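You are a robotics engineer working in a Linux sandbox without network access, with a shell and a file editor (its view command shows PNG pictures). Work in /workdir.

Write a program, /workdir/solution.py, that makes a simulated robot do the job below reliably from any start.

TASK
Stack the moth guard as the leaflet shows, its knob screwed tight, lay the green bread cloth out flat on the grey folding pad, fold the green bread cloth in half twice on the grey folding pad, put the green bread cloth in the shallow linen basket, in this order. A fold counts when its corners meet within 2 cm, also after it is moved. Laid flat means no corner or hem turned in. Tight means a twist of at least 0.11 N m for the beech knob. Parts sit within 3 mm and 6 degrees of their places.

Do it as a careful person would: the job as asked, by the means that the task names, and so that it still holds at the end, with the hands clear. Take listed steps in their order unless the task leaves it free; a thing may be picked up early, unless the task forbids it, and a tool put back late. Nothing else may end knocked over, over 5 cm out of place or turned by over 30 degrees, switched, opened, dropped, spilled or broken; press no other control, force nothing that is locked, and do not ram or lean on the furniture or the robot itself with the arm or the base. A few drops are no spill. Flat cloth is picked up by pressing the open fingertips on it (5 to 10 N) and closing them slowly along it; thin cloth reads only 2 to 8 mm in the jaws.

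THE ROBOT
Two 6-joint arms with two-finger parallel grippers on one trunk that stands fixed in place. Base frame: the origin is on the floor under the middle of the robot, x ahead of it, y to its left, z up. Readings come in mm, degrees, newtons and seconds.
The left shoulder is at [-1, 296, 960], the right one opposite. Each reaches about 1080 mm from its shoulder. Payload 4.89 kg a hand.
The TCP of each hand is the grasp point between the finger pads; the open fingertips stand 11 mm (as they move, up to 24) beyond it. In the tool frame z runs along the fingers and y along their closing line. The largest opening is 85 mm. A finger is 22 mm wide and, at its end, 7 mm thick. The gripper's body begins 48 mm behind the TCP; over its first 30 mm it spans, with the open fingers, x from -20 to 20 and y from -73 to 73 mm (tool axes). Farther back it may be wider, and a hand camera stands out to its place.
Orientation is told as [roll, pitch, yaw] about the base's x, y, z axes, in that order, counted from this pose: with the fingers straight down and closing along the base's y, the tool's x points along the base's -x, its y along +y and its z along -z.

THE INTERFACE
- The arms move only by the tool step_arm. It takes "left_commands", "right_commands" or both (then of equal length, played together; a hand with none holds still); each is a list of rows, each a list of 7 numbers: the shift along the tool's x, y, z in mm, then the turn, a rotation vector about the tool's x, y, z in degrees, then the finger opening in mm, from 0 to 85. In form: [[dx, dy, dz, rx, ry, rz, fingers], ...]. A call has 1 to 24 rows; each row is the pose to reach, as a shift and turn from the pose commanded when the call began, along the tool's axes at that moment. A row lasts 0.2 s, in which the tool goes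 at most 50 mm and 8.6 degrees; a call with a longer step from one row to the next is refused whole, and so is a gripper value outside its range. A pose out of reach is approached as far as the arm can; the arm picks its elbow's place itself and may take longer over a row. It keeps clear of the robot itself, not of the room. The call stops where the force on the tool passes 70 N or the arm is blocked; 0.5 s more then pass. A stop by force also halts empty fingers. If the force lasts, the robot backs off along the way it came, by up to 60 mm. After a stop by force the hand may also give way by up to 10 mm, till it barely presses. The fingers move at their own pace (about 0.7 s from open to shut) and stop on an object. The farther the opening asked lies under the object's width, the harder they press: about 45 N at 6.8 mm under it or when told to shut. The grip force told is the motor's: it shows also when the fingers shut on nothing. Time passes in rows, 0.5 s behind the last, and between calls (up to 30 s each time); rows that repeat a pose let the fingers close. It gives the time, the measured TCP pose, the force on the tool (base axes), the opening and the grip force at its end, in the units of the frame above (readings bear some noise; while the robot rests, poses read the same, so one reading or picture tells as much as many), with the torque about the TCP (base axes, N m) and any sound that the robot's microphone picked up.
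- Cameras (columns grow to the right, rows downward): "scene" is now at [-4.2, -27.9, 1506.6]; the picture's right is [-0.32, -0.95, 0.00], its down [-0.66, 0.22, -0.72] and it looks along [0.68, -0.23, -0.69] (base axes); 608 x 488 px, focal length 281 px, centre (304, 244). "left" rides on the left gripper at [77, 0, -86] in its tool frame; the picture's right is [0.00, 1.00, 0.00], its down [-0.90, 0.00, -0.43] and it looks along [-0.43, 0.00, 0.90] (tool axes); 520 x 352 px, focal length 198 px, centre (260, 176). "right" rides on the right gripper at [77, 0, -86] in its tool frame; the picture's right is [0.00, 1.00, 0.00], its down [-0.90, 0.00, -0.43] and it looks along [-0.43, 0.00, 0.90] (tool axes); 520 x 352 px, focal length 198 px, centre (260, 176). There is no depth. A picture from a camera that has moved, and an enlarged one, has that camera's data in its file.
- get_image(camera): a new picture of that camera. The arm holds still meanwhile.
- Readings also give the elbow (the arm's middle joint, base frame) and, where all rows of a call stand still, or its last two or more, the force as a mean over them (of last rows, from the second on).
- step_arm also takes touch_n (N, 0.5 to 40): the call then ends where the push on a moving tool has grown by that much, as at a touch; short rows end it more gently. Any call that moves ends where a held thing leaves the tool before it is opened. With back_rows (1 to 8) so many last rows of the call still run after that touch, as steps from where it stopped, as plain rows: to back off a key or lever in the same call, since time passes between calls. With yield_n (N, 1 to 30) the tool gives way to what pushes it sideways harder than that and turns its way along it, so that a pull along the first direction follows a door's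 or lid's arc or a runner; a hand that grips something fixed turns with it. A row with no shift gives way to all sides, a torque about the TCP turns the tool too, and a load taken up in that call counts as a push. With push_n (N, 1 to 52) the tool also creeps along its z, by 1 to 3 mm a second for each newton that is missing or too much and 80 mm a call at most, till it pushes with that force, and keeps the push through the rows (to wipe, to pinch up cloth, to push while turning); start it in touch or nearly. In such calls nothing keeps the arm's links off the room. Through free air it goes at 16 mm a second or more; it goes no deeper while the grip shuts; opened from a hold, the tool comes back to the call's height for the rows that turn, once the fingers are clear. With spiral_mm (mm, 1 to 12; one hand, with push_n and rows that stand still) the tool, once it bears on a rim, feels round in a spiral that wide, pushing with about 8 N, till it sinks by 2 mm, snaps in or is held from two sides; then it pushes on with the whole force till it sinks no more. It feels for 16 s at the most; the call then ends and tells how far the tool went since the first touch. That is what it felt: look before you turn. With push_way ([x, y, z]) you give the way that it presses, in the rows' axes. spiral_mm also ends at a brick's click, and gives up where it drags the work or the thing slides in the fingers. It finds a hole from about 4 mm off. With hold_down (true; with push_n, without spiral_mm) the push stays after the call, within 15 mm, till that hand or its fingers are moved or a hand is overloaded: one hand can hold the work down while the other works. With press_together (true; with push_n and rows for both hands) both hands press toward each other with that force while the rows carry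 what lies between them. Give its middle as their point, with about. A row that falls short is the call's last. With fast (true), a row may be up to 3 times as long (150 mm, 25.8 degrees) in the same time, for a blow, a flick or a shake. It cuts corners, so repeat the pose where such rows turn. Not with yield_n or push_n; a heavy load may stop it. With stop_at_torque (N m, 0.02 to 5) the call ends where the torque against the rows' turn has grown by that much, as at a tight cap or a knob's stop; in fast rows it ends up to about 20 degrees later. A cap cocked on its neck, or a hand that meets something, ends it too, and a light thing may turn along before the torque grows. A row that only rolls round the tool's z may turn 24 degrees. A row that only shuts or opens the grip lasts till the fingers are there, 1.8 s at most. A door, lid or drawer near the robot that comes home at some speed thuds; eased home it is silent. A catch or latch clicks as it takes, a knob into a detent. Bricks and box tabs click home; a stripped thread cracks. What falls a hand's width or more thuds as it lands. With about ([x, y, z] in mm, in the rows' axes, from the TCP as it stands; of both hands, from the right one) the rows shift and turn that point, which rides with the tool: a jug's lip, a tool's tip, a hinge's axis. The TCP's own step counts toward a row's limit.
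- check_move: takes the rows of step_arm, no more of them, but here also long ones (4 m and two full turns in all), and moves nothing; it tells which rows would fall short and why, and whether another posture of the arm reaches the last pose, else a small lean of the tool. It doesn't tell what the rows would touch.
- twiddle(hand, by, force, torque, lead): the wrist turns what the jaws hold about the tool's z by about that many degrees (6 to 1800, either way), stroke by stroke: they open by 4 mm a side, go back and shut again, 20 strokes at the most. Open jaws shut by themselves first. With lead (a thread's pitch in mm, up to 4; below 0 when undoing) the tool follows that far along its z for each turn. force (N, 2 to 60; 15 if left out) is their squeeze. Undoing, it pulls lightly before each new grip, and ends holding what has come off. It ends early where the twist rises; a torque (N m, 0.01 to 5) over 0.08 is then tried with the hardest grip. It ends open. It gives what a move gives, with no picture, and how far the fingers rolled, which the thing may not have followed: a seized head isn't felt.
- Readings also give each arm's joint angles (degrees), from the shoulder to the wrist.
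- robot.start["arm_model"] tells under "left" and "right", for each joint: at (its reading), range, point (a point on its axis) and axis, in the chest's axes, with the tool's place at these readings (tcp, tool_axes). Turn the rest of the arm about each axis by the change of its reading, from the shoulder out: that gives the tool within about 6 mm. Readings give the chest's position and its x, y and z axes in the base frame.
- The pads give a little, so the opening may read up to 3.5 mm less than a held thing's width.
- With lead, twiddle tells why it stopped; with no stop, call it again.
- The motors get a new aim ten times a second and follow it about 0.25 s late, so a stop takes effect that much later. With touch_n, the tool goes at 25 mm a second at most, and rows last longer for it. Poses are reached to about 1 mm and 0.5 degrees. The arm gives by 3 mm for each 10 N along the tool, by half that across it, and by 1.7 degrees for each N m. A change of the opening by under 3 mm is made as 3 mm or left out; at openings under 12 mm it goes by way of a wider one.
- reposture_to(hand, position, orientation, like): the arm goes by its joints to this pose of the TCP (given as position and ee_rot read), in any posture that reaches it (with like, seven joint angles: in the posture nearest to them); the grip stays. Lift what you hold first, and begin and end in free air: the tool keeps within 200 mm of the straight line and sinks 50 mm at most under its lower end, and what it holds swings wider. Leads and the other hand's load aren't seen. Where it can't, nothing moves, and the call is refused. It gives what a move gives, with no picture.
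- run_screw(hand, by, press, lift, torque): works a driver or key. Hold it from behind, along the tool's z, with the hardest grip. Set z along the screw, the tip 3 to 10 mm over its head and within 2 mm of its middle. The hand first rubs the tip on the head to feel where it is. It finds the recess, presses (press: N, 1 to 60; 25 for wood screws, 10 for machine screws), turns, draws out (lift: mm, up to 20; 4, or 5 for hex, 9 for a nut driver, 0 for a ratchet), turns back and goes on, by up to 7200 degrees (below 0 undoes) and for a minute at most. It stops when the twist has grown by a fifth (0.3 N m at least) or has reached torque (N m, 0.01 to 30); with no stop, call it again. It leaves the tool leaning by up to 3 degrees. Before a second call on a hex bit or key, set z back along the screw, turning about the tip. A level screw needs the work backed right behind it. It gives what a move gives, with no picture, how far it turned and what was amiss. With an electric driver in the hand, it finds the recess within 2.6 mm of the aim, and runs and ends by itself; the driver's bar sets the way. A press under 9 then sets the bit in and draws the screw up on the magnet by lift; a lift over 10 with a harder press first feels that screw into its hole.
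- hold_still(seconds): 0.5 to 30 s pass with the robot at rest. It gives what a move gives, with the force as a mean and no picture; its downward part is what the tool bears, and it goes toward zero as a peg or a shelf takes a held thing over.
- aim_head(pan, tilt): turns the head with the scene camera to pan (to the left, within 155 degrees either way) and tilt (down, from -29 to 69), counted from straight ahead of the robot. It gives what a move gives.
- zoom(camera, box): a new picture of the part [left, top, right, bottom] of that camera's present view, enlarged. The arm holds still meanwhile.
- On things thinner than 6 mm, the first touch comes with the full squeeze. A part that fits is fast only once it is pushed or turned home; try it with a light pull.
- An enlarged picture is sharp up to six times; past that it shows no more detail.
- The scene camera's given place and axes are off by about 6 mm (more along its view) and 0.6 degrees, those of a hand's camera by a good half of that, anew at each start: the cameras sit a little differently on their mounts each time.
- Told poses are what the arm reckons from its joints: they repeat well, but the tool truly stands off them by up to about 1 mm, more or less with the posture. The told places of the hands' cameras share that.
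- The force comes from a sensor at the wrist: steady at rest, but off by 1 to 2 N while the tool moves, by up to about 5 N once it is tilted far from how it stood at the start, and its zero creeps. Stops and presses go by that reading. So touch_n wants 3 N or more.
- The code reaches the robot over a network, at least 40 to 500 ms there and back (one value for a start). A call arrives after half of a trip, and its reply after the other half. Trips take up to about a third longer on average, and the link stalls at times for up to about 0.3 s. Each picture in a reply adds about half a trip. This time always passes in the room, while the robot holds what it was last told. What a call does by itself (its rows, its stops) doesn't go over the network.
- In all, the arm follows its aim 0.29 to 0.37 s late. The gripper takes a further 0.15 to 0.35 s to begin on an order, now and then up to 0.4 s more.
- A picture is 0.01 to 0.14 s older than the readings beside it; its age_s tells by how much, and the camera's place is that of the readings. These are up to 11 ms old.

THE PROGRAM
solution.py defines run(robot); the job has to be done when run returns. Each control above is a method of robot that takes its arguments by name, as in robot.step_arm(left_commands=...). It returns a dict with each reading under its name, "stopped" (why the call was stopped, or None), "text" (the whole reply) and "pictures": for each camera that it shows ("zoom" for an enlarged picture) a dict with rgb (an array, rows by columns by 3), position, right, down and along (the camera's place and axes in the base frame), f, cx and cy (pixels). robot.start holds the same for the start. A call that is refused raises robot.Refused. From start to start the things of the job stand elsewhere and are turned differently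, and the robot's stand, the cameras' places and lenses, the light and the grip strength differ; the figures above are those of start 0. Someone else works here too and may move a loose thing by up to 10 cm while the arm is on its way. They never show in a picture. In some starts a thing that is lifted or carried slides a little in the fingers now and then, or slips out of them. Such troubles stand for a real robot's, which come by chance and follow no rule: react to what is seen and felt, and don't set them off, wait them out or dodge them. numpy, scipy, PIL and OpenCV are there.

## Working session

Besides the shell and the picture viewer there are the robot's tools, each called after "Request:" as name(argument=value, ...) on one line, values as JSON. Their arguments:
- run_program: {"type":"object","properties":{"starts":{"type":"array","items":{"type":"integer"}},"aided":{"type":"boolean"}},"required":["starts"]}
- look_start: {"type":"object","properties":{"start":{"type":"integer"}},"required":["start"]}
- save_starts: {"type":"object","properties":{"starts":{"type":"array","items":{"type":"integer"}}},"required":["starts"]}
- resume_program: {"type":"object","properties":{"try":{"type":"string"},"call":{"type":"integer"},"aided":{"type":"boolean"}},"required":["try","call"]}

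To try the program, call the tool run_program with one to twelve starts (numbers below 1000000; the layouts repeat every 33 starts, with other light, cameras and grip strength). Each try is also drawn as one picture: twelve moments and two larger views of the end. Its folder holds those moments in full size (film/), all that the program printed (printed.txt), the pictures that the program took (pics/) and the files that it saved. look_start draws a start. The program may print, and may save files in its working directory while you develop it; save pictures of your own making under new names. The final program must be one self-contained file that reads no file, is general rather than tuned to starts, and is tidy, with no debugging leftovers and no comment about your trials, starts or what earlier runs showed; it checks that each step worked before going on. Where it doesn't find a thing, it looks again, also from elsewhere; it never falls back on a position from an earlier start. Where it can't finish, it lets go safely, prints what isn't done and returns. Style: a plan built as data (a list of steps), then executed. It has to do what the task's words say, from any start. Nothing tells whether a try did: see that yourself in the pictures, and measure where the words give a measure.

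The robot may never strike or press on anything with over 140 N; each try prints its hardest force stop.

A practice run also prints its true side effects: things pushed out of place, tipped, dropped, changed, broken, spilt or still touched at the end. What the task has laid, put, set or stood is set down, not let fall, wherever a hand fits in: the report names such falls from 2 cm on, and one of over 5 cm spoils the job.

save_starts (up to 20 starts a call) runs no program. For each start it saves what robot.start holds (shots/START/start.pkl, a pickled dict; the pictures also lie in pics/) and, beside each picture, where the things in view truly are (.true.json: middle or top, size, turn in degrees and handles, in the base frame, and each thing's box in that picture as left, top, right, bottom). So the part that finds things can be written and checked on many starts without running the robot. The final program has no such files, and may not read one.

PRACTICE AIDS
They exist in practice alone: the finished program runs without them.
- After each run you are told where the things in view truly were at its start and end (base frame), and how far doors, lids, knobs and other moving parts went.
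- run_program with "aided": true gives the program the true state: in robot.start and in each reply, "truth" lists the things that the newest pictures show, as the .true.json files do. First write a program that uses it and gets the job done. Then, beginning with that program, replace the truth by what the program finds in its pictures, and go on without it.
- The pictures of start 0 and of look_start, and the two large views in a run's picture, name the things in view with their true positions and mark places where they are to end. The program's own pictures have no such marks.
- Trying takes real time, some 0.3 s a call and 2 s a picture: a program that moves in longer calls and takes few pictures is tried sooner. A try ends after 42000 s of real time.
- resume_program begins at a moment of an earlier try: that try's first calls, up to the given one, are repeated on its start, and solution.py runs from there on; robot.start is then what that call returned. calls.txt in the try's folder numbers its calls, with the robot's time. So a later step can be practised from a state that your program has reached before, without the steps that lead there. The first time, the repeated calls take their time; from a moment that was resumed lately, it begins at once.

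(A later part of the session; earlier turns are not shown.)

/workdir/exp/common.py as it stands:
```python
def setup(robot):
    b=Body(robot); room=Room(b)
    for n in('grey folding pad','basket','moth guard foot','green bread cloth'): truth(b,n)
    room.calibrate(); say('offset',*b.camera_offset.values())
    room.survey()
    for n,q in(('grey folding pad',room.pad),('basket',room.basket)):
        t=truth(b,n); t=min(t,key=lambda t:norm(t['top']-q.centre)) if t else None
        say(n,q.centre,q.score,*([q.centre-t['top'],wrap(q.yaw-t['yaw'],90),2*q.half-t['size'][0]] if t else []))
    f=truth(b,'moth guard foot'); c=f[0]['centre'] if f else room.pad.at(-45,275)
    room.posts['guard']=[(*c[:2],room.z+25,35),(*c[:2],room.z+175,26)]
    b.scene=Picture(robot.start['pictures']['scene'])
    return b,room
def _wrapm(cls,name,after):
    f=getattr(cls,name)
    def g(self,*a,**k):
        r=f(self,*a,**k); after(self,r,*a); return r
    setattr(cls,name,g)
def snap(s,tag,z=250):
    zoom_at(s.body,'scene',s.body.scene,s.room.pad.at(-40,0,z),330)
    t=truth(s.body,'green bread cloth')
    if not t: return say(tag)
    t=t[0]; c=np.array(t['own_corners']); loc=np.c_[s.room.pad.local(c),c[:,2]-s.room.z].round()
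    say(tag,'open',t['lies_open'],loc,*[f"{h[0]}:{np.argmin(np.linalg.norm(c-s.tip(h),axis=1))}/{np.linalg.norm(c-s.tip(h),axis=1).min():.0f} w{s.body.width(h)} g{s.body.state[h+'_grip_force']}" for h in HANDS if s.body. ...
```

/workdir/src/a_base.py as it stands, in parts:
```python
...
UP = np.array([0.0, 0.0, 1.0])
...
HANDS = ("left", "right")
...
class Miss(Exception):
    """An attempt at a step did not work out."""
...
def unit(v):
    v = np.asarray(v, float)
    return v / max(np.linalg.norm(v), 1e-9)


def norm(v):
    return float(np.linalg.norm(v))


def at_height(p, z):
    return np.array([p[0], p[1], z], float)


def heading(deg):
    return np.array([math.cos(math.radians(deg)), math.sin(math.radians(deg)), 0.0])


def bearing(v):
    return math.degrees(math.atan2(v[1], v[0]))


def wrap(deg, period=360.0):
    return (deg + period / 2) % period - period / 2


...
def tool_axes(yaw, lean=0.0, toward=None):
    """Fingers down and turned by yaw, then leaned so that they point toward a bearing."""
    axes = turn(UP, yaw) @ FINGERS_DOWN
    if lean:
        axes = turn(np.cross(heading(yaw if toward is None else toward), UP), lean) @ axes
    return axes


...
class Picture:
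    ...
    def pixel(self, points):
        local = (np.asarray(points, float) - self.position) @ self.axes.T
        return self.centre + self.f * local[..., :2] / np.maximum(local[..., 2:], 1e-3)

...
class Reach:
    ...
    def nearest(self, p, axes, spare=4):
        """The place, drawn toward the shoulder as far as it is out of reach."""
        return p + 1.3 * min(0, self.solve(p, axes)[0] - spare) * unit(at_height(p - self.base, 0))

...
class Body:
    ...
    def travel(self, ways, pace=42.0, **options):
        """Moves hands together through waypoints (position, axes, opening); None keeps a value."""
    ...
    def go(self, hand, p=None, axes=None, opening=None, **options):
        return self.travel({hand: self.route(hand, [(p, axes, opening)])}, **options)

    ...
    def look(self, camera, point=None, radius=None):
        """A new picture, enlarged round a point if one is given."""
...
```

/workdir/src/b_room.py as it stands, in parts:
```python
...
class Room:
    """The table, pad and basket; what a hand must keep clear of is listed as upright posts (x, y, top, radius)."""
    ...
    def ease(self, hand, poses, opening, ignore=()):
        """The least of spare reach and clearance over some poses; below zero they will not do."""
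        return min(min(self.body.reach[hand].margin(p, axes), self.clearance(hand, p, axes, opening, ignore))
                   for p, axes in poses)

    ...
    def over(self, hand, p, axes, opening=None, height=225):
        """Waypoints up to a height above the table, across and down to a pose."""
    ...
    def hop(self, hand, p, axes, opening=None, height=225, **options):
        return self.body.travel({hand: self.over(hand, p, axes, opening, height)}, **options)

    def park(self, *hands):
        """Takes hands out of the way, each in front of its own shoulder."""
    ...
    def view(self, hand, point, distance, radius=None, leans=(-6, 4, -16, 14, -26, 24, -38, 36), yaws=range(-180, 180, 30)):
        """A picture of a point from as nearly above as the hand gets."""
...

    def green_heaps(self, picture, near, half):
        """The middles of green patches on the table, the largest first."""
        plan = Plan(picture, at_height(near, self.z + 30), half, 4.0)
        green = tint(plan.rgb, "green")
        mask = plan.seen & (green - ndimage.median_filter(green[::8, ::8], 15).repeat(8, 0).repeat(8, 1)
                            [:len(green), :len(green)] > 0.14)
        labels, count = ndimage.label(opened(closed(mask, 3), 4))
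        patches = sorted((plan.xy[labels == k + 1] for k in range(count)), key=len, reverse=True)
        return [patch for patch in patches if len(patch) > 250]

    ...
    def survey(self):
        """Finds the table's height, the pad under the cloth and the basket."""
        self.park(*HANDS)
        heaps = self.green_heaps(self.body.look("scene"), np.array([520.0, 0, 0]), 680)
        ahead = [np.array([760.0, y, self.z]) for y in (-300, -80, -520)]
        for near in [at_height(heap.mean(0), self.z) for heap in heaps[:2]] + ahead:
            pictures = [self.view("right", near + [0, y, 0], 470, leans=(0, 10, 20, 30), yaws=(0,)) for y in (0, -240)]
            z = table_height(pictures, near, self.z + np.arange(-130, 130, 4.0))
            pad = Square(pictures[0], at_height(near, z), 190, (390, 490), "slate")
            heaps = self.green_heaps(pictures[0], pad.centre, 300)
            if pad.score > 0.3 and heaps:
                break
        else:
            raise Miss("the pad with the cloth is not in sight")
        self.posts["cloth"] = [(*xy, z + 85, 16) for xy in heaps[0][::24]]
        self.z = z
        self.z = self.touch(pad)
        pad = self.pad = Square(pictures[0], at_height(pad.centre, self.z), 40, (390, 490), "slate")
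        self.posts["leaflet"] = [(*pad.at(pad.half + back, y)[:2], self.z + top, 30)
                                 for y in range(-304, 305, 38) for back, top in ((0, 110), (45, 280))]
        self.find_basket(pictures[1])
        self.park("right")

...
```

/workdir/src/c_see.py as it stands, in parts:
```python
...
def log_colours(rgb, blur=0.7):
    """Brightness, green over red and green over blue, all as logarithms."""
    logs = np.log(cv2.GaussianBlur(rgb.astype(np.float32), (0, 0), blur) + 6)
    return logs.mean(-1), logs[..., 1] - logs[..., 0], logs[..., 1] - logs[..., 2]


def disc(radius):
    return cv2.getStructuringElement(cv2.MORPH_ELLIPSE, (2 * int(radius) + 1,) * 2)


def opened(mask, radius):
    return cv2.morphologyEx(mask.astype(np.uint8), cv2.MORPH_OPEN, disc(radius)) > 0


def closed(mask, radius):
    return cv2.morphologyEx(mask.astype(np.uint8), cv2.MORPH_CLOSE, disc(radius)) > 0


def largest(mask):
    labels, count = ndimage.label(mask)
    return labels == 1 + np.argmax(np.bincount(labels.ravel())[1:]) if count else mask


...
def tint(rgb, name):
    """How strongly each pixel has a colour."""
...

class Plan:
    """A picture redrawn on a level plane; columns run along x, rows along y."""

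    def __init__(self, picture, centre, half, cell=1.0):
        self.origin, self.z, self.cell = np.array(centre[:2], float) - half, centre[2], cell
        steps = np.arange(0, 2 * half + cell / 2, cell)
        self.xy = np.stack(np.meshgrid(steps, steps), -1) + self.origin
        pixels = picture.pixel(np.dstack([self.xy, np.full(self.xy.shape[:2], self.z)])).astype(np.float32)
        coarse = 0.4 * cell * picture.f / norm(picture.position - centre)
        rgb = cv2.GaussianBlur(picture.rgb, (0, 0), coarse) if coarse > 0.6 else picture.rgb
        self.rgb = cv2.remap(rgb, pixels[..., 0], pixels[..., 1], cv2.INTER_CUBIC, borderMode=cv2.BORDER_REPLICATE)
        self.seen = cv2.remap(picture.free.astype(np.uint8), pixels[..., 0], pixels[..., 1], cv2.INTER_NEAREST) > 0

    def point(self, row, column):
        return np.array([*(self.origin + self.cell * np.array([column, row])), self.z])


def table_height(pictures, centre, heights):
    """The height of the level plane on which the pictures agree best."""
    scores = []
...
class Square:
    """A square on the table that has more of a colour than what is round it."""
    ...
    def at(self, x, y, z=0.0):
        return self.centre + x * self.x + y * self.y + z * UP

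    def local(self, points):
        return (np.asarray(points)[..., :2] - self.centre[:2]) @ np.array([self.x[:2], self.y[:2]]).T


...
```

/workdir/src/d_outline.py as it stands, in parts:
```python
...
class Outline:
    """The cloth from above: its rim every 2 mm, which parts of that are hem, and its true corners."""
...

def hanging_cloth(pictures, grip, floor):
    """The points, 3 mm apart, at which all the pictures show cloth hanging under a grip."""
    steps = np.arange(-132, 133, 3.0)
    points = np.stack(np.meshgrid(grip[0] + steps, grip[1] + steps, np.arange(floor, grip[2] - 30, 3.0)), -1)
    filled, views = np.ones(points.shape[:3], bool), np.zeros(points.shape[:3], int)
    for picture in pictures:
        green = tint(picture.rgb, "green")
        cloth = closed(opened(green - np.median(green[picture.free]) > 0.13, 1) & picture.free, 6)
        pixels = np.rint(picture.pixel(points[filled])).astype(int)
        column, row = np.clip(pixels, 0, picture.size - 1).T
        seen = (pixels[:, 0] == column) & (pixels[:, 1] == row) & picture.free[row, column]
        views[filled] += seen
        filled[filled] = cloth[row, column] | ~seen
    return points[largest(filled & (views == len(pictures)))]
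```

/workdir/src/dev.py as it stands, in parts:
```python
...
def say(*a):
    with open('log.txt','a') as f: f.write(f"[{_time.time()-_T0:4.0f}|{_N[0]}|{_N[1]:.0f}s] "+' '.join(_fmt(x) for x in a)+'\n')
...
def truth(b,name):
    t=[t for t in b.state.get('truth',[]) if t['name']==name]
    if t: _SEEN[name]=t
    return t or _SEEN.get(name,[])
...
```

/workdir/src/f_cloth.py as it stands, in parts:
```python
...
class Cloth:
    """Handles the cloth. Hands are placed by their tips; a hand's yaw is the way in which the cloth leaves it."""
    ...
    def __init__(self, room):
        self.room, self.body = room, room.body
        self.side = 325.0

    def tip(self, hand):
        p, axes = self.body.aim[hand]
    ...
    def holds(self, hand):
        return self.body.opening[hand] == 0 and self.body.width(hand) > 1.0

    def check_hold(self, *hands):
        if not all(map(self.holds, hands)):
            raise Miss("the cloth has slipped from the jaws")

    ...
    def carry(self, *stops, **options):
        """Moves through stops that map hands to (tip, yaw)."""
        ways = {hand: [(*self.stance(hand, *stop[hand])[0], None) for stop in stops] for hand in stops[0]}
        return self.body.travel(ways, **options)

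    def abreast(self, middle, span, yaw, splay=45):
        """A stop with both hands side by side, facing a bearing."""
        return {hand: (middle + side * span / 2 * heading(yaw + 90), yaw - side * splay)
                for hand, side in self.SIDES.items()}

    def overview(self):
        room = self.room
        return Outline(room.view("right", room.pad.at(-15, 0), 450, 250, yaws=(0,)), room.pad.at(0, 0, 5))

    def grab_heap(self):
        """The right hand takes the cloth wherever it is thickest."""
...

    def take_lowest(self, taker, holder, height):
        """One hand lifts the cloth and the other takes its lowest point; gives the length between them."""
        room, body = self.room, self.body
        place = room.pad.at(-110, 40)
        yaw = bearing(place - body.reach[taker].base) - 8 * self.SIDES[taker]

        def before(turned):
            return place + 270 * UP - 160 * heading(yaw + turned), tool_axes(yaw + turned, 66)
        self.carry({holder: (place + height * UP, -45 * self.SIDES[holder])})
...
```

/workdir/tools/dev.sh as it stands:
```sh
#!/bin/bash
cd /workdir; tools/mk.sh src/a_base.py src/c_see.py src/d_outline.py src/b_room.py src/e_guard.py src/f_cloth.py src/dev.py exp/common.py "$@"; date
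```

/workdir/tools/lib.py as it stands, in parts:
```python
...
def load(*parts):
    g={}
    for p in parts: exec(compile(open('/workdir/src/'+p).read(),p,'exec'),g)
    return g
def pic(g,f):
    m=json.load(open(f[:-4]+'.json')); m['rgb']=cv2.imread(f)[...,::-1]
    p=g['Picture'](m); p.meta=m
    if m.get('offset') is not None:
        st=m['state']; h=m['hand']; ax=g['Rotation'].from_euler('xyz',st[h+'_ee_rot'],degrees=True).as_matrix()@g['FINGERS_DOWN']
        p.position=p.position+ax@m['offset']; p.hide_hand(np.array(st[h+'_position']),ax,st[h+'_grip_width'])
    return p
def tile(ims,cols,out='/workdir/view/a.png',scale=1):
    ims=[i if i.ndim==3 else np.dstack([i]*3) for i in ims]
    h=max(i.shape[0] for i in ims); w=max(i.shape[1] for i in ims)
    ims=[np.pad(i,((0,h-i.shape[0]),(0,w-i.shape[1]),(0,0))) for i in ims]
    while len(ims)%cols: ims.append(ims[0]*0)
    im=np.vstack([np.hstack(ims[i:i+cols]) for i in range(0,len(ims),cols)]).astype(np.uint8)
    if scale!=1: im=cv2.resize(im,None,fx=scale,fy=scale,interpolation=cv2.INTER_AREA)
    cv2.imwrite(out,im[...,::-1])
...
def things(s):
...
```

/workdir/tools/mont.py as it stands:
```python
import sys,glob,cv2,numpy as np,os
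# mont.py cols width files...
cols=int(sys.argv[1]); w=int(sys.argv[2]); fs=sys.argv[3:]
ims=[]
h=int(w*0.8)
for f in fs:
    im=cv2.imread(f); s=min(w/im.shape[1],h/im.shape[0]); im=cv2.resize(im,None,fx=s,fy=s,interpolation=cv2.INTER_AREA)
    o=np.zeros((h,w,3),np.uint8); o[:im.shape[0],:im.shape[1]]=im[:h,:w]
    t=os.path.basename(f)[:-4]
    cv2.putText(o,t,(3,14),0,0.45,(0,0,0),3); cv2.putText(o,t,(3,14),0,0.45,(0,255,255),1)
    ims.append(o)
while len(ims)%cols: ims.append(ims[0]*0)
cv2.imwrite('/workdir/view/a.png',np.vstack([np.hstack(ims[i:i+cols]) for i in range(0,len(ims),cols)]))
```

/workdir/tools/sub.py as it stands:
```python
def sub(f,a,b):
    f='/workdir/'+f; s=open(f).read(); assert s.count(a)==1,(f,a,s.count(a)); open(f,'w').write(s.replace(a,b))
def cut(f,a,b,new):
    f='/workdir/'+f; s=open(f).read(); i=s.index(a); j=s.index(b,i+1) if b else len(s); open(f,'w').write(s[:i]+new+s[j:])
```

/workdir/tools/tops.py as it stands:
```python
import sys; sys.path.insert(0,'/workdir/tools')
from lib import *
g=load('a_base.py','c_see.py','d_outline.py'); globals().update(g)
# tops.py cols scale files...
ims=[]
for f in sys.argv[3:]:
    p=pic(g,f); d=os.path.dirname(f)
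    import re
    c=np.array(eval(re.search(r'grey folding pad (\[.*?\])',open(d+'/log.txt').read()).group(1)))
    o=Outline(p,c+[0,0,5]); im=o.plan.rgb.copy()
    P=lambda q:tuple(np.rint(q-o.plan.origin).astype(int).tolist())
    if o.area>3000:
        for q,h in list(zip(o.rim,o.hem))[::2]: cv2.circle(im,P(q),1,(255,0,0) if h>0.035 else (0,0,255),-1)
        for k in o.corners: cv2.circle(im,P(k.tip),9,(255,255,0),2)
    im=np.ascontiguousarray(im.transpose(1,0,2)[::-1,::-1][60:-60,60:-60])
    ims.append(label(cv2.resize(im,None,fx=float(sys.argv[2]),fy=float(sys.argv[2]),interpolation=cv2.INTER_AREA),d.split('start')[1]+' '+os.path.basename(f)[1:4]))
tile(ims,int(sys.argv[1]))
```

View /workdir/view/b.png

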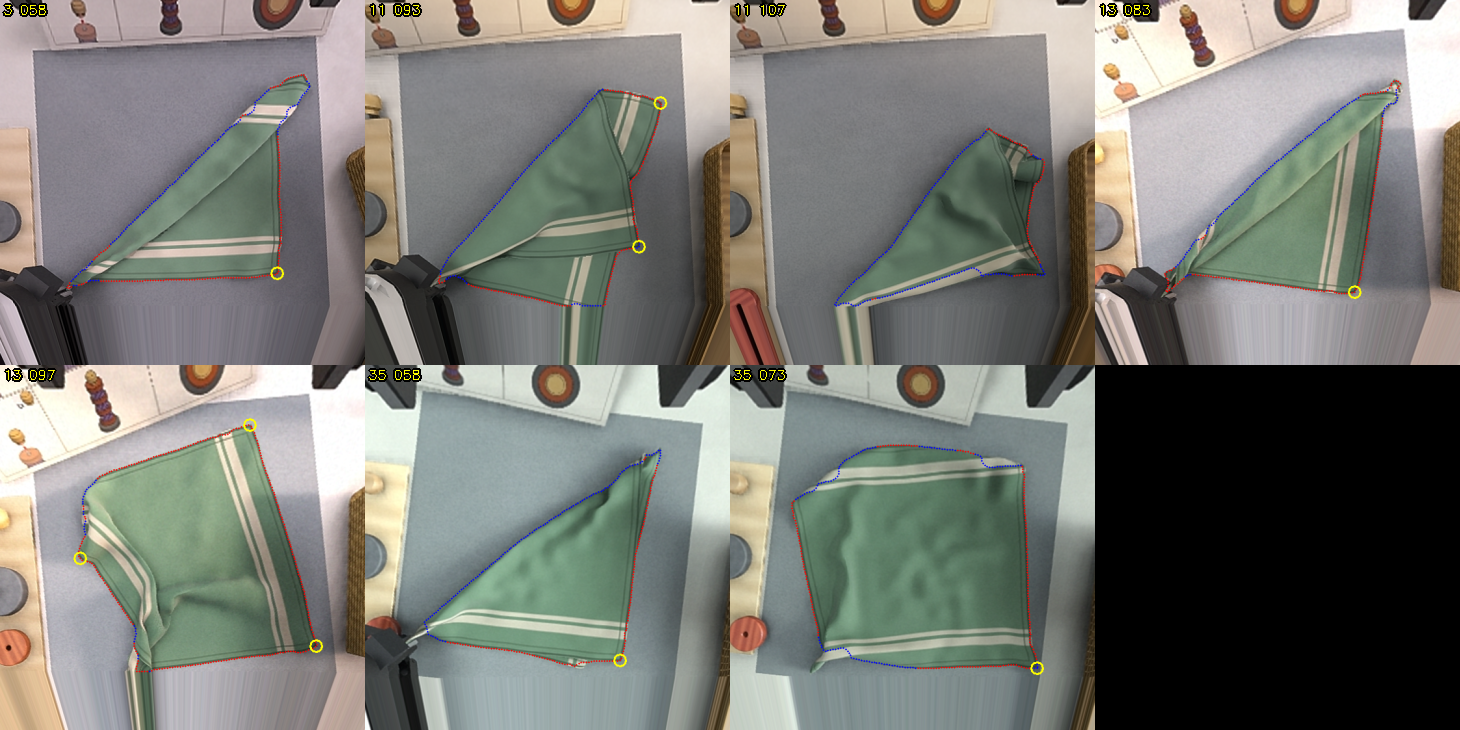

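View /workdir/view/a.png

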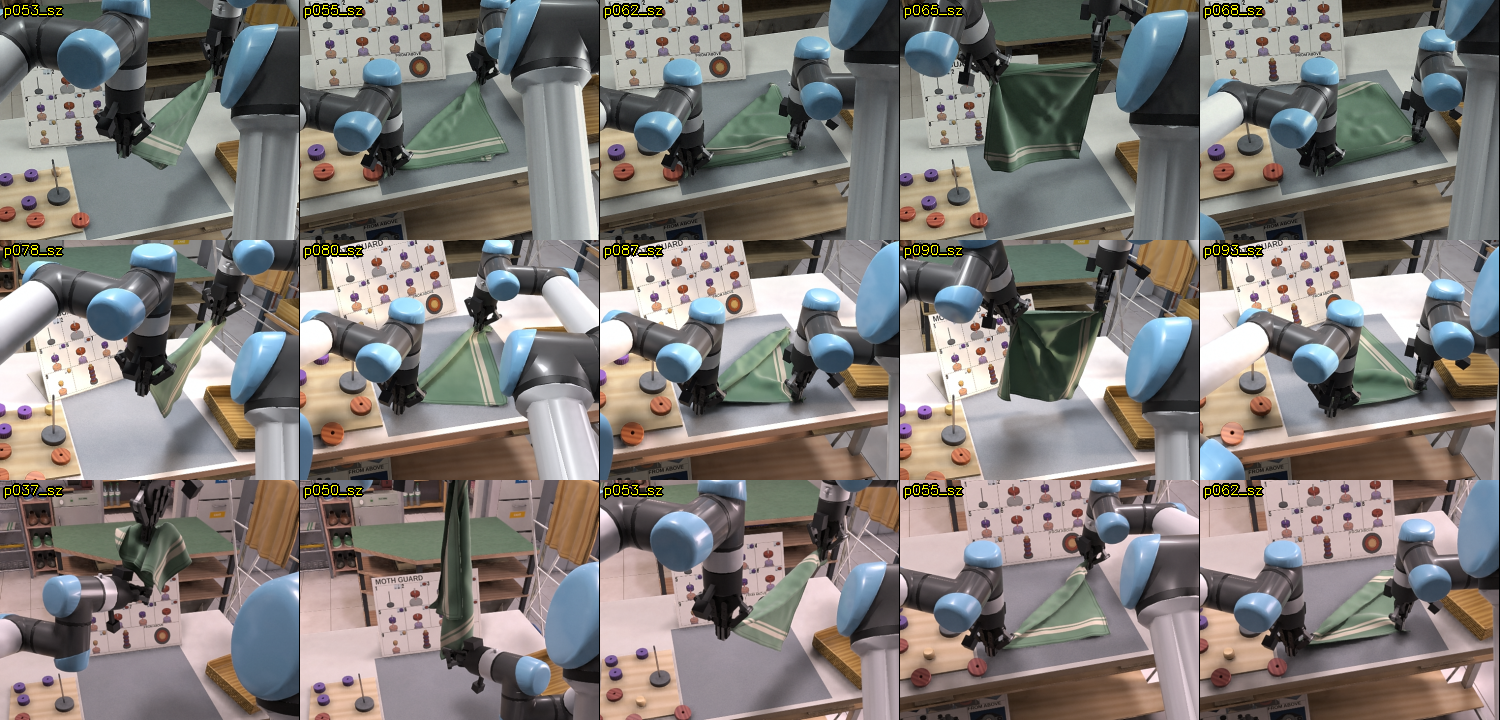

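```bash
cd /workdir && python3 - <<'E'
import sys; sys.path.insert(0,'tools')
from sub import *
cut('src/d_outline.py','def hanging_cloth',None,'''def hanging_cloth(pictures, grip, floor):
    """The points, 3 mm apart, within a few mm of which all the pictures show cloth hanging under a grip."""
    steps = np.arange(-150, 151, 3.0)
    points = np.stack(np.meshgrid(grip[0] + steps, grip[1] + steps, np.arange(floor, grip[2] - 30, 3.0)), -1)
    filled = np.ones(points.shape[:3], bool)
    for picture in pictures:
        green, over_red = tint(picture.rgb, "green"), log_colours(picture.rgb)[1]
        dyed = (green > np.median(green[picture.free]) + 0.12) & (over_red > np.median(over_red[picture.free]) + 0.04)
        cloth = cv2.dilate(closed(opened(dyed, 1), 11).astype(np.uint8), disc(3)) > 0
        pixels = np.rint(picture.pixel(points[filled])).astype(int)
        column, row = np.clip(pixels, 0, picture.size - 1).T
        filled[filled] = cloth[row, column] & (pixels[:, 0] == column) & (pixels[:, 1] == row)
    return points[largest(filled)]
''')
E
cat > /tmp/t.py <<'E'
import sys,re; sys.path.insert(0,'tools')
from lib import *
g=load('a_base.py','c_see.py','d_outline.py'); globals().update(g)
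for s in (3,11,12,13,27,28,35):
  for l in open(f'runs/017_start{s}/log.txt'):
    if 'hull' not in l: continue
    n=int(l.split('|')[1]); ps=[pic(g,glob.glob(f'runs/017_start{s}/p{k:03d}_*.png')[0]) for k in (n-4,n-2,n)]
    h='left' if ps[0].meta['hand']=='right' else 'right'
    cs=[np.array([t for t in p.meta['truth'] if t['name']=='green bread cloth'][0]['own_corners']) for p in ps if any(t['name']=='green bread cloth' for t in p.meta['truth'])]
    r=hanging_cloth(ps,np.array(ps[0].meta['state'][h+'_position']),810)
    if not cs: print(s,n,len(r),'no truth'); continue
    i=np.argmin(cs[-1][:,2])
    print(s,n,len(r),(r[r[:,2]<r[:,2].min()+4].mean(0)-cs[-1][i]).round(),'swing',[(c[i]-cs[-1][i])[:2].astype(int).tolist() for c in cs[:-1]],np.sort(cs[-1][:,2])[:2]-740)
E
python3 /tmp/t.py; python3 tools/mont.py 4 380 $(ls runs/017_start0/p*_r.png | sed -n 5,7p) runs/017_start0/p*_s.png runs/017_start11/p02[468]_lz.png
```

```text
3 35 22189 [-43.  25. -13.] swing [[0, 0], [0, -1]] [382. 400.]
3 48 82603 [ 7. -7. 17.] swing [[-1, 0], [0, 0]] [203. 360.]
11 44 184719 [-5.  9.  1.] swing [[0, 0], [0, -1]] [267. 304.]
11 57 124850 [-3. -2. 11.] swing [[0, 0], [0, 0]] [238. 379.]
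11 70 105179 [0. 5. 4.] swing [[0, 0], [0, 0]] [251. 341.]
11 83 92501 [-7. -7. 11.] swing [[-1, 0], [0, 0]] [280. 386.]
12 34 6585 [-63.  29.  14.] swing [[2, 0], [1, 1]] [386. 459.]
13 34 247028 [ 49. -55.   5.] swing [[0, 0], [0, 0]] [221. 223.]
13 47 49495 [-63. -48.  -8.] swing [[0, 0], [1, 0]] [326. 367.]
13 60 38551 [-60.  66. -14.] swing [[0, 1], [0, 1]] [347. 348.]
13 73 80374 [-0.  0.  4.] swing [[0, 0], [0, 0]] [227. 367.]
27 38 164561 [-120.   21.   13.] swing [[-1, 0], [-1, -1]] [267. 330.]
27 46 166441 [-124.   20.   13.] swing [[-1, 0], [-1, -1]] [267. 330.]
27 54 165727 [-128.   21.   12.] swing [[-1, 0], [-1, -1]] [267. 330.]
27 62 167258 [-135.   26.   10.] swing [[-1, 0], [-1, -1]] [267. 330.]
28 35 170336 [ 29. -15.   4.] swing [[-1, 0], [-1, 0]] [254. 257.]
28 48 26573 [ -5.  26. -12.] swing [[0, 0], [0, 0]] [354. 398.]
28 61 83102 [ 1. -4. 25.] swing [[0, 0], [0, -1]] [221. 384.]
28 74 3035 [-5. -3.  3.] swing [[0, 0], [0, -1]] [349. 545.]
35 35 94574 [-33.  27.  -4.] swing [[0, 0], [0, 0]] [311. 333.]
35 48 128116 [-3.  2.  2.] swing [[1, 0], [0, 0]] [235. 378.]
```

View /workdir/view/a.png

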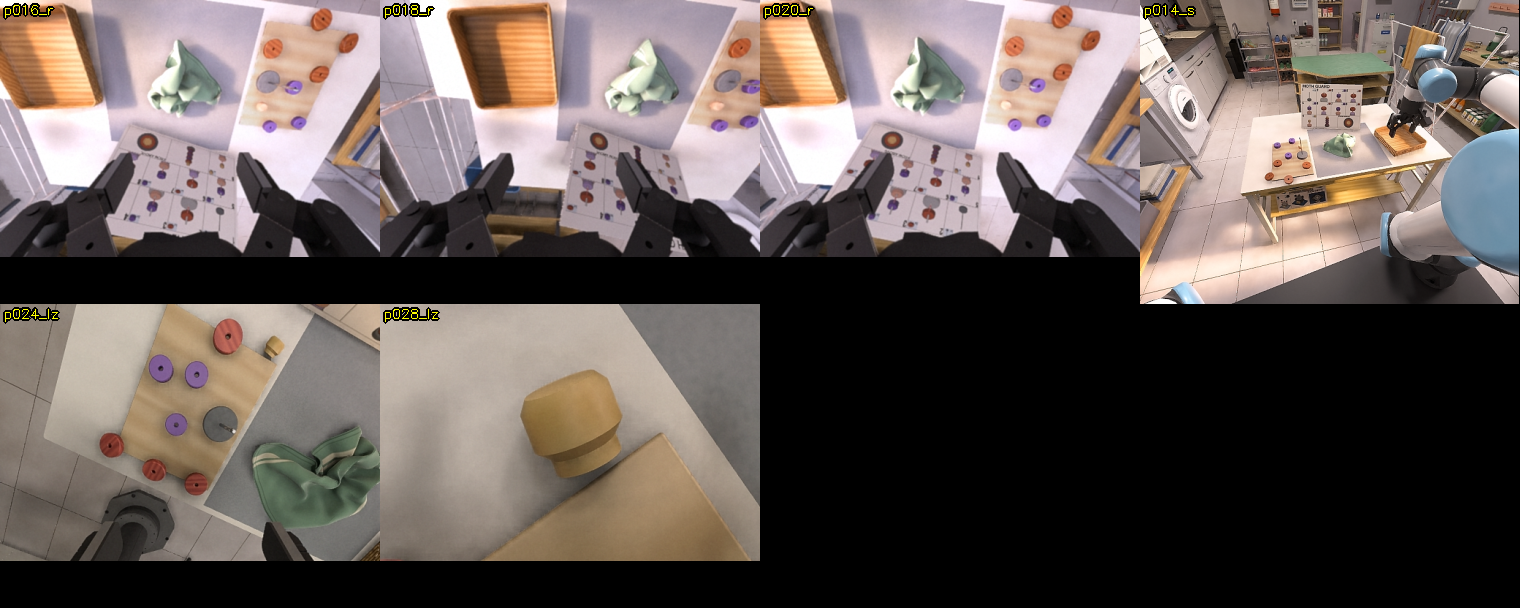

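```bash
cd /workdir && cat > /tmp/t.py <<'E'
import sys,re; sys.path.insert(0,'tools')
from lib import *
g=load('a_base.py','c_see.py','d_outline.py','b_room.py'); globals().update(g)
ims=[]
for s in (0,28,13):
    fs=sorted(glob.glob(f'runs/017_start{s}/p*_r.png'))[4:6]; ps=[pic(g,f) for f in fs]
    T=things(s); near=np.array(T['green bread cloth'][0]['centre']); zt=T['moth guard board'][0]['centre'][2]-4
    z=table_height(ps,near,740+np.arange(-130,130,4.0))
    pad=Square(ps[0],at_height(near,z),190,(390,490),'slate'); print(s,z,zt,pad.score,pad.centre,pad.half)
    r=Room.__new__(Room); r.z=740; print([len(h) for h in r.green_heaps(ps[0],pad.centre,300)])
    pl=Plan(ps[0],at_height(near,z),450,3.0); ims+=[pl.rgb*pl.seen[...,None],np.clip((tint(pl.rgb,'slate')+5.6)*200,0,255),np.clip(tint(pl.rgb,'green')*500+100,0,255)]
tile(ims,3)
E
python3 /tmp/t.py
```

```text
0 758.0 742.0 0.23922953009605408 [ 778.98846796 -400.99854519  758.        ] 213.0
[1343]
28 770.0 750.0 0.35766690969467163 [ 840.45135522 -176.46074649  770.        ] 210.0
[1469]
13 750.0 738.0 0.36859679222106934 [ 846.24585548 -329.83724801  750.        ] 213.0
[1487]
```

View /workdir/view/a.png

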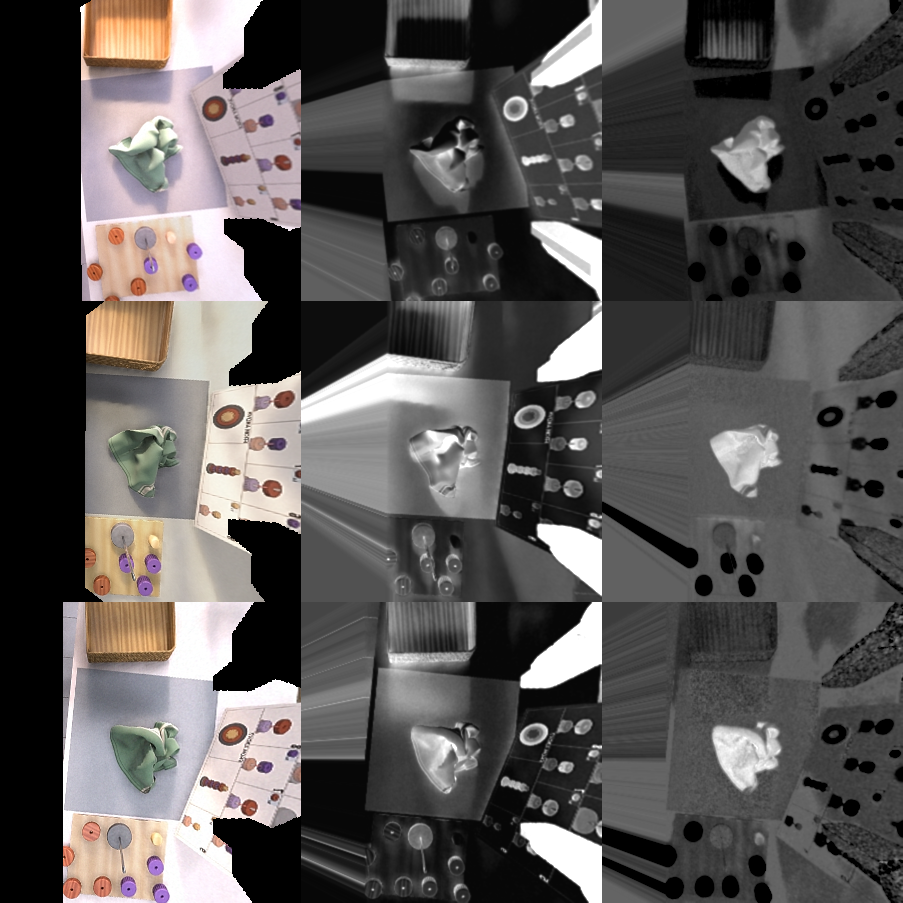

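```bash
cd /workdir
python3 - <<'E'
import sys; sys.path.insert(0,'tools')
from sub import *
cut('src/c_see.py','class Plan:','    def point(self','''class Plan:
    """One or several pictures redrawn on a level plane; columns run along x, rows along y."""

    def __init__(self, pictures, centre, half, cell=1.0):
        self.origin, self.z, self.cell = np.array(centre[:2], float) - half, centre[2], cell
        steps = np.arange(0, 2 * half + cell / 2, cell)
        self.xy = np.stack(np.meshgrid(steps, steps), -1) + self.origin
        colours, weights = [], []
        for picture in pictures if isinstance(pictures, list) else [pictures]:
            pixels = picture.pixel(np.dstack([self.xy, np.full(self.xy.shape[:2], self.z)])).astype(np.float32)
            coarse = 0.4 * cell * picture.f / norm(picture.position - centre)
            rgb = cv2.GaussianBlur(picture.rgb, (0, 0), coarse) if coarse > 0.6 else picture.rgb
            depth = cv2.distanceTransform(np.pad(picture.free, 1).astype(np.uint8), cv2.DIST_L2, 3)[1:-1, 1:-1]
            colours.append(cv2.remap(rgb, pixels, None, cv2.INTER_CUBIC, borderMode=cv2.BORDER_REPLICATE))
            weights.append(cv2.remap(depth, pixels, None, cv2.INTER_NEAREST)[..., None].astype(float) ** 8 + 1e-3)
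        self.rgb = np.rint(sum(c * w for c, w in zip(colours, weights)) / sum(weights)).astype(np.uint8)
        self.seen = sum(weights)[..., 0] > 0.1

''')
sub('src/b_room.py','''[self.view("right", near + [0, y, 0], 470, leans=(0, 10, 20, 30), yaws=(0,)) for y in (0, -240)]''','''[self.view("right", near + [-70, y, 0], 500, leans=(0, 10, 20, 30), yaws=(0,)) for y in (0, -240)]''')
sub('src/b_room.py','pad.score > 0.3','pad.score > 0.2')
sub('src/b_room.py','''    def green_heaps(''','''    def sweep(self, point, height=450):
        """Two enlarged pictures from one place of the right hand's camera that together show the whole pad."""
        body, pictures = self.body, []
        stances = [tool_axes(self.pad.yaw, lean) for lean in (-8, 12)]
        stances = [(body.camera("right", (np.zeros(3), axes))[0], axes) for axes in stances]
        eye = point - 95 * self.pad.x + height * UP
        eye = body.reach["right"].nearest(eye - stances[0][0], stances[0][1], 8) + stances[0][0]
        for (camera, axes), ahead in zip(stances, (-135, 100)):
            self.hop("right", eye - camera, axes, 85)
            pictures.append(body.look("right", point + ahead * self.pad.x, 195))
        return pictures

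    def green_heaps(''')
F='src/f_cloth.py'
sub(F,'''        self.side = 325.0
''','''        self.side = 325.0
        self.splay = {"left": 45, "right": 45}
''')
sub(F,'''    def abreast(self, middle, span, yaw, splay=45):''','''    def abreast(self, middle, span, yaw):''')
sub(F,'yaw - side * splay)','yaw - side * self.splay[hand])')
sub(F,'''Outline(room.view("right", room.pad.at(-15, 0), 450, 250, yaws=(0,)), room.pad.at(0, 0, 5))''','''Outline(room.sweep(room.pad.centre), room.pad.at(0, 0, 3))''')
cut(F,'    def take_lowest(',None,'''    def sight_lowest(self, taker, holder, yaw, level):
        """Looks at the hanging cloth from three sides, level with its lowest point; gives the cloth's points."""
        room, body = self.room, self.body
        aim = at_height(self.tip(holder), level)
        for _ in range(4):
            self.check_hold(holder)
            pictures = []
            for turned in (-28, 28, 0):
                room.hop(taker, aim + 58 * UP - 165 * heading(yaw + turned), tool_axes(yaw + turned, 66), 85, height=0)
                pictures.append(body.look(taker, aim, 125))
            points = hanging_cloth(pictures, self.tip(holder), room.z + 60)
            lowest = points[:, 2].min() if len(points) > 300 else aim[2] + 110
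            if lowest > self.tip(holder)[2] - 70:
                break
            if lowest < room.z + 170:
                body.go(holder, body.aim[holder][0] + (room.z + 220 - lowest) * UP)
                lowest = room.z + 220
            elif -85 < lowest - aim[2] < 20:
                return points
            aim[2] = lowest + 10
        raise Miss("the cloth does not hang from the hand")

    def take_lowest(self, taker, holder, height, length):
        """One hand lifts the cloth and the other takes its lowest point; gives the length between them."""
        room, body = self.room, self.body
        place = room.pad.at(-110, 40, height)
        yaw, level = bearing(place - body.reach[taker].base) - 8 * self.SIDES[taker], place[2] - length
        self.carry({holder: (place, -45 * self.SIDES[holder])})
        for bite in (20, 26, 32):
            points = self.sight_lowest(taker, holder, yaw, level)
            level = points[:, 2].min()
            tip = points[points[:, 2] < level + 5].mean(0)
            near = points[(np.abs(points[:, 2] - level - bite) < 5) & (np.linalg.norm(points - tip, axis=1) < 55)]
            goal = near.mean(0) if len(near) else tip + bite * UP
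            axes = max((tool_axes(yaw + turned, lean) for turned in (0, 15, -15) for lean in (74, 62)), key=lambda a: min(
                6, room.ease(taker, [(goal - back * a[:, 2] - 40 * UP, a) for back in (4, 110)], 70)))
            below = goal - 4 * axes[:, 2] - 40 * UP
            body.travel({taker: [(below - 100 * axes[:, 2], axes, 70), (below, None, None),
                                 (below + 40 * UP, None, None), (None, None, None), (None, None, 0)]}, pace=30)
            if self.holds(taker):
                self.splay[taker] = 70
                return norm(self.tip(holder) - self.tip(taker))
            body.travel({taker: [(None, None, 70), (below, None, None), (below - 100 * axes[:, 2], None, None)]})
        raise Miss("the lowest corner of the cloth eludes the jaws")

    def hand_over(self, holder, span):
        """Both hands come level and one lets go."""
        room, body = self.room, self.body
        self.carry(self.abreast(room.pad.at(-110, 40 + 50 * self.SIDES[holder], 560), min(span - 15, 220), room.pad.yaw))
        body.go(holder, opening=85)
        room.park(holder)

    def stretch(self, middle, yaw):
        """Lifts the cloth by both grips and draws it taut between them; gives their distance."""
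        span = min(norm(self.tip("left") - self.tip("right")) - 25, 380)
        self.carry(self.abreast(middle, span, yaw), pace=32)
        self.check_hold(*HANDS)
        self.carry(self.abreast(middle, min(span + 200, 1.45 * self.side), yaw), pace=4.5, touch_n=3)
        self.check_hold(*HANDS)
        return norm(self.tip("left") - self.tip("right")) - 10

    def lay(self, end, yaw, length, span=None):
        """Lays the cloth down taut, so that it trails from the hands toward a bearing."""
        facing, way = wrap(yaw, 180), heading(yaw)
        high = end + 0.5 * length * way + (length + 70) * UP
        if span:
            self.carry(self.abreast(high, span, facing), pace=32)
        span = span or self.stretch(high, facing)
        arc = [(1.06, 1.14), (1.02, 1.04), (0.82, 0.95), (0.6, 0.82), (0.34, 0.6), (0.12, 0.3), (0.03, 0.1), (0, 0.03)]
        self.carry(*(self.abreast(end + length * (x * way + z * UP), span, facing) for x, z in arc), pace=30)
        self.check_hold(*HANDS)

    def pinch(self, places, opening=44):
        """Presses open fingers on the cloth and shuts them; places maps hands to (place, yaw)."""
        room, body, poses = self.room, self.body, {}
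        for hand, (place, yaw) in places.items():
            options = [tool_axes(yaw, lean) for lean in (0, 8, -8, 16, -16, 24, -24, 32, -32, 40, -40)]
            options = [(at_height(place, room.z + 4) - self.TIP * axes[:, 2], axes) for axes in options]
            poses[hand] = max(options, key=lambda pose: min(4, room.ease(hand, [pose], opening)))
        body.travel({h: room.over(h, p + 25 * UP, axes, opening) for h, (p, axes) in poses.items()})
        for hand, (p, axes) in poses.items():
            body.go(hand, p - 12 * UP, touch_n=4, pace=3)
            body.go(hand, opening=0, push_n=6, push_way=(-UP @ axes).tolist())
            self.check_hold(hand)

    def release(self, *hands):
        body = self.body
        body.travel({h: [(None, None, 40), (body.aim[h][0] + 60 * UP, None, None)] for h in hands}, pace=20)

    def corner_toward(self, outline, way):
        """The outline's corner that juts out farthest toward a bearing: its tip and the way inward."""
        tip = outline.rim[np.argmax(outline.rim @ heading(way)[:2])]
        for corner in outline.corners:
            if norm(corner.tip - tip) < 25:
                return at_height(corner.tip, self.room.z), bearing(corner.inward)
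        near = outline.plan.xy[outline.mask & (np.linalg.norm(outline.plan.xy - tip, axis=-1) < 45)]
        return at_height(tip, self.room.z), bearing(near.mean(0) - tip)

    def bite(self, hand, tip, inward, style):
        side = self.SIDES[hand]
        kind, opening, rim = style
        if kind == "square":
            self.splay[hand] = 90
            return tip + 15 * heading(inward - 45 * side) + (opening / 2 + rim) * heading(inward + 45 * side), inward - 45 * side
        if kind == "across":
            self.splay[hand] = 110
            return tip + (opening / 2 + rim) * heading(inward), inward - 90 * side
        self.splay[hand] = 45
        return tip + (opening / 2 + rim) * heading(inward), inward

    def spread(self, style):
        room, pad = self.room, self.room.pad
        room.posts.pop("cloth", None)
        self.grab_heap()
        self.hand_over("right", self.take_lowest("left", "right", 520, 200))
        if self.take_lowest("right", "left", 660, 390) < 1.15 * self.side:
            self.hand_over("left", 300)
            self.hand_over("right", self.take_lowest("left", "right", 660, 400))
            self.take_lowest("right", "left", 660, 400)
        self.lay(pad.at(-15, 0), pad.yaw + 220, 0.7 * self.side)
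        self.release("right")
        outline = self.overview()
        offsets = outline.rim - self.tip("left")[:2]
        apart = np.linalg.norm(offsets, axis=1)
        angles = np.degrees(np.arctan2(offsets[:, 1], offsets[:, 0]))
        corner = self.corner_toward(outline, angles[apart > 0.6 * apart.max()].min() - 35)
        self.pinch({"right": self.bite("right", *corner, style)}, style[1])
        self.splay["left"] = 35
        self.lay_square()

    def lay_square(self, span=None):
        pad = self.room.pad
        self.lay(pad.at(-25, 5) - (self.side / 2 - 25) * heading(pad.yaw + 5), pad.yaw + 5, self.side - 20, span)
        self.release(*HANDS)
        self.room.park("left")
''')
E
cat > exp/c2.py <<'E'
_wrapm(Cloth,'take_lowest',lambda s,r,*a:snap(s,f'took {r:.0f}',350,False))
_wrapm(Cloth,'stretch',lambda s,r,*a:snap(s,f'stretch {r:.0f}',250,False))
_wrapm(Cloth,'lay',lambda s,r,*a:snap(s,'laid',50,False))
_wrapm(Cloth,'pinch',lambda s,r,*a:snap(s,'pinched',50,False))
def tc(C):
    pad=C.room.pad; c=np.array(truth(C.body,'green bread cloth')[0]['own_corners']); c[:,2]=pad.centre[2]
    return c
def fold1(C,style):
    b,room,pad=C.body,C.room,C.room.pad
    c=tc(C); idx=[np.argmax(c@heading(pad.yaw+a)) for a in (135,-135,45,-45)]; NL,NR,FL,FR=c[idx]
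    yaw=bearing(NL-NR+FL-FR)-90; e=heading(yaw)
    C.pinch({'left':C.bite('left',NL,yaw-45,style),'right':C.bite('right',NR,yaw+45,style)},style[1])
    span=norm(C.tip('left')-C.tip('right')); bite=style[1]+style[2]
    far=(FL+FR)/2; far=far-e*(pad.local(far)[0]+25)
    C.carry(C.abreast(far-290*e+70*UP,span,yaw),C.abreast(far-205*e+160*UP,span,yaw),pace=20); snap(C,'dragged',50)
    c=tc(C); far=c[idx[2:]].mean(0)
    C.carry(C.abreast(far-130*e+140*UP,span,yaw),pace=20)
    for h,i in zip(HANDS,idx[2:]): b.look(h,c[i],70)
    c=tc(C); far=c[idx[2:]].mean(0); yaw=bearing(c[idx[2]]-c[idx[3]])-90; e=heading(yaw)
    C.carry(*(C.abreast(far-x*e+z*UP,span,yaw) for x,z in((75,90),(bite,35),(bite-10,12))),pace=16); snap(C,'down',50)
    for h,i in zip(HANDS,idx[2:]): b.look(h,c[i],70)
    C.release(*HANDS)
    for h,i in zip(HANDS,idx[2:]): b.look(h,c[i],70)
    room.park('left'); C.overview(); snap(C,'FOLD1',0)
    c=tc(C); R=(c[idx[1]]+c[idx[3]])/2; L=(c[idx[0]]+c[idx[2]])/2; u=unit(L-R); yaw=bearing(u)-90; e=heading(yaw)
    op,rim,ins=random.choice([44,56]),random.choice([-6,6]),random.choice([50,75]); say('fold2',op,rim,ins)
    C.pinch({'right':(R-ins*e+(op/2+rim)*u,yaw)},op); bite=op+rim
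    far=L-ins*e-50*u
    C.carry({'right':(far-300*u+50*UP,yaw)},{'right':(far-205*u+150*UP,yaw)},pace=20); snap(C,'dragged',50); b.look('right')
    c=tc(C); far=(c[idx[0]]+c[idx[2]])/2-ins*e
    C.carry(*({'right':(far-x*u+z*UP,yaw)} for x,z in((130,135),(80,90),(bite,38),(bite-10,16))),pace=16); snap(C,'down',50)
    C.release('right'); C.overview(); snap(C,'FOLD2',0)
def run(robot):
    b,room=setup(robot); C=Cloth(room); pad=room.pad
    STY=[('square',40,6),('square',30,6),('square',40,-4),('across',40,8),('along',32,10)]
    fresh=True; t0=_time.time()
    for it in range(6):
      if _time.time()-t0>1100: break
      try:
        style=random.choice(STY); say('STYLE',str(style),'fresh' if fresh else '')
        if fresh: C.spread(style)
        else:
            C.pinch({h:C.bite(h,*C.corner_toward(o,pad.yaw+135*s),style) for h,s in C.SIDES.items()},style[1]); C.lay_square()
        o=C.overview(); snap(C,'END',0); op=truth(b,'green bread cloth')[0]['lies_open']; fresh=op<0.55
        if op>0.94:
            style=random.choice(STY[:3]); say('FOLD',str(style)); fold1(C,style); break
      except Miss as e:
        say('MISS',str(e)[:60]); snap(C,'end')
        hs=[h for h in HANDS if C.holds(h)]
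        if hs:
            h=hs[0]
            if C.tip(h)[2]>room.z+40: C.carry({h:(pad.at(-60,0,400),0)},{h:(pad.at(-100,0,60),0)})
        C.release(*HANDS); room.park(*HANDS); o=C.overview(); fresh=truth(b,'green bread cloth')[0]['lies_open']<0.55
E
python3 - <<'E'
import sys; sys.path.insert(0,'/workdir/tools')
from sub import *
sub('exp/common.py',"def snap(s,tag,z=250):","def snap(s,tag,z=250,full=True):")
sub('exp/common.py',"t['lies_open'],loc,","t['lies_open'],loc if full else '',")
sub('exp/common.py',"    room.posts['guard']=","    say('PAD',room.pad.yaw)\n    room.posts['guard']=")
sub('tools/tops.py',"p=pic(g,f); d=os.path.dirname(f)","d=os.path.dirname(f); n=int(os.path.basename(f)[1:4]); p=[pic(g,f'{d}/p{k:03d}_rz.png') for k in (n-2,n)]")
sub('tools/tops.py',"for f in sys.argv[3:]:","""fs=[]
for a in sys.argv[3:]:
    if os.path.isdir(a):
        fs+=[f"{a}/p{int(l.split('|')[1]):03d}_rz.png" for l in open(a+'/log.txt') if 'SWEEP' in l]
    else: fs.append(a)
for f in fs:""")
open('/workdir/exp/common.py','a').write("_wrapm(Room,'sweep',lambda s,r,*a:say('SWEEP'))\n")
open('/workdir/tools/logs.sh','w').write('''#!/bin/bash
cd /workdir; r=$1; shift; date
for d in runs/${r}_start*; do echo "== ${d##*start}"; grep -v "SWEEP\\|offset\\|folding pad\\|basket \\[\\|PAD\\|STOP${1:+\\|$1}" $d/log.txt | sed 's/^\\[ *[0-9]*|\\([0-9]*\\)|[0-9]*s\\]/\\1/; s/ open / /' | cut -c1-170; tail -1 $d/log.txt | cut -d']' -f1; done
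''')
E
chmod +x tools/logs.sh; tools/dev.sh exp/c2.py
```

```text
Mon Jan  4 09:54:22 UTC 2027
```

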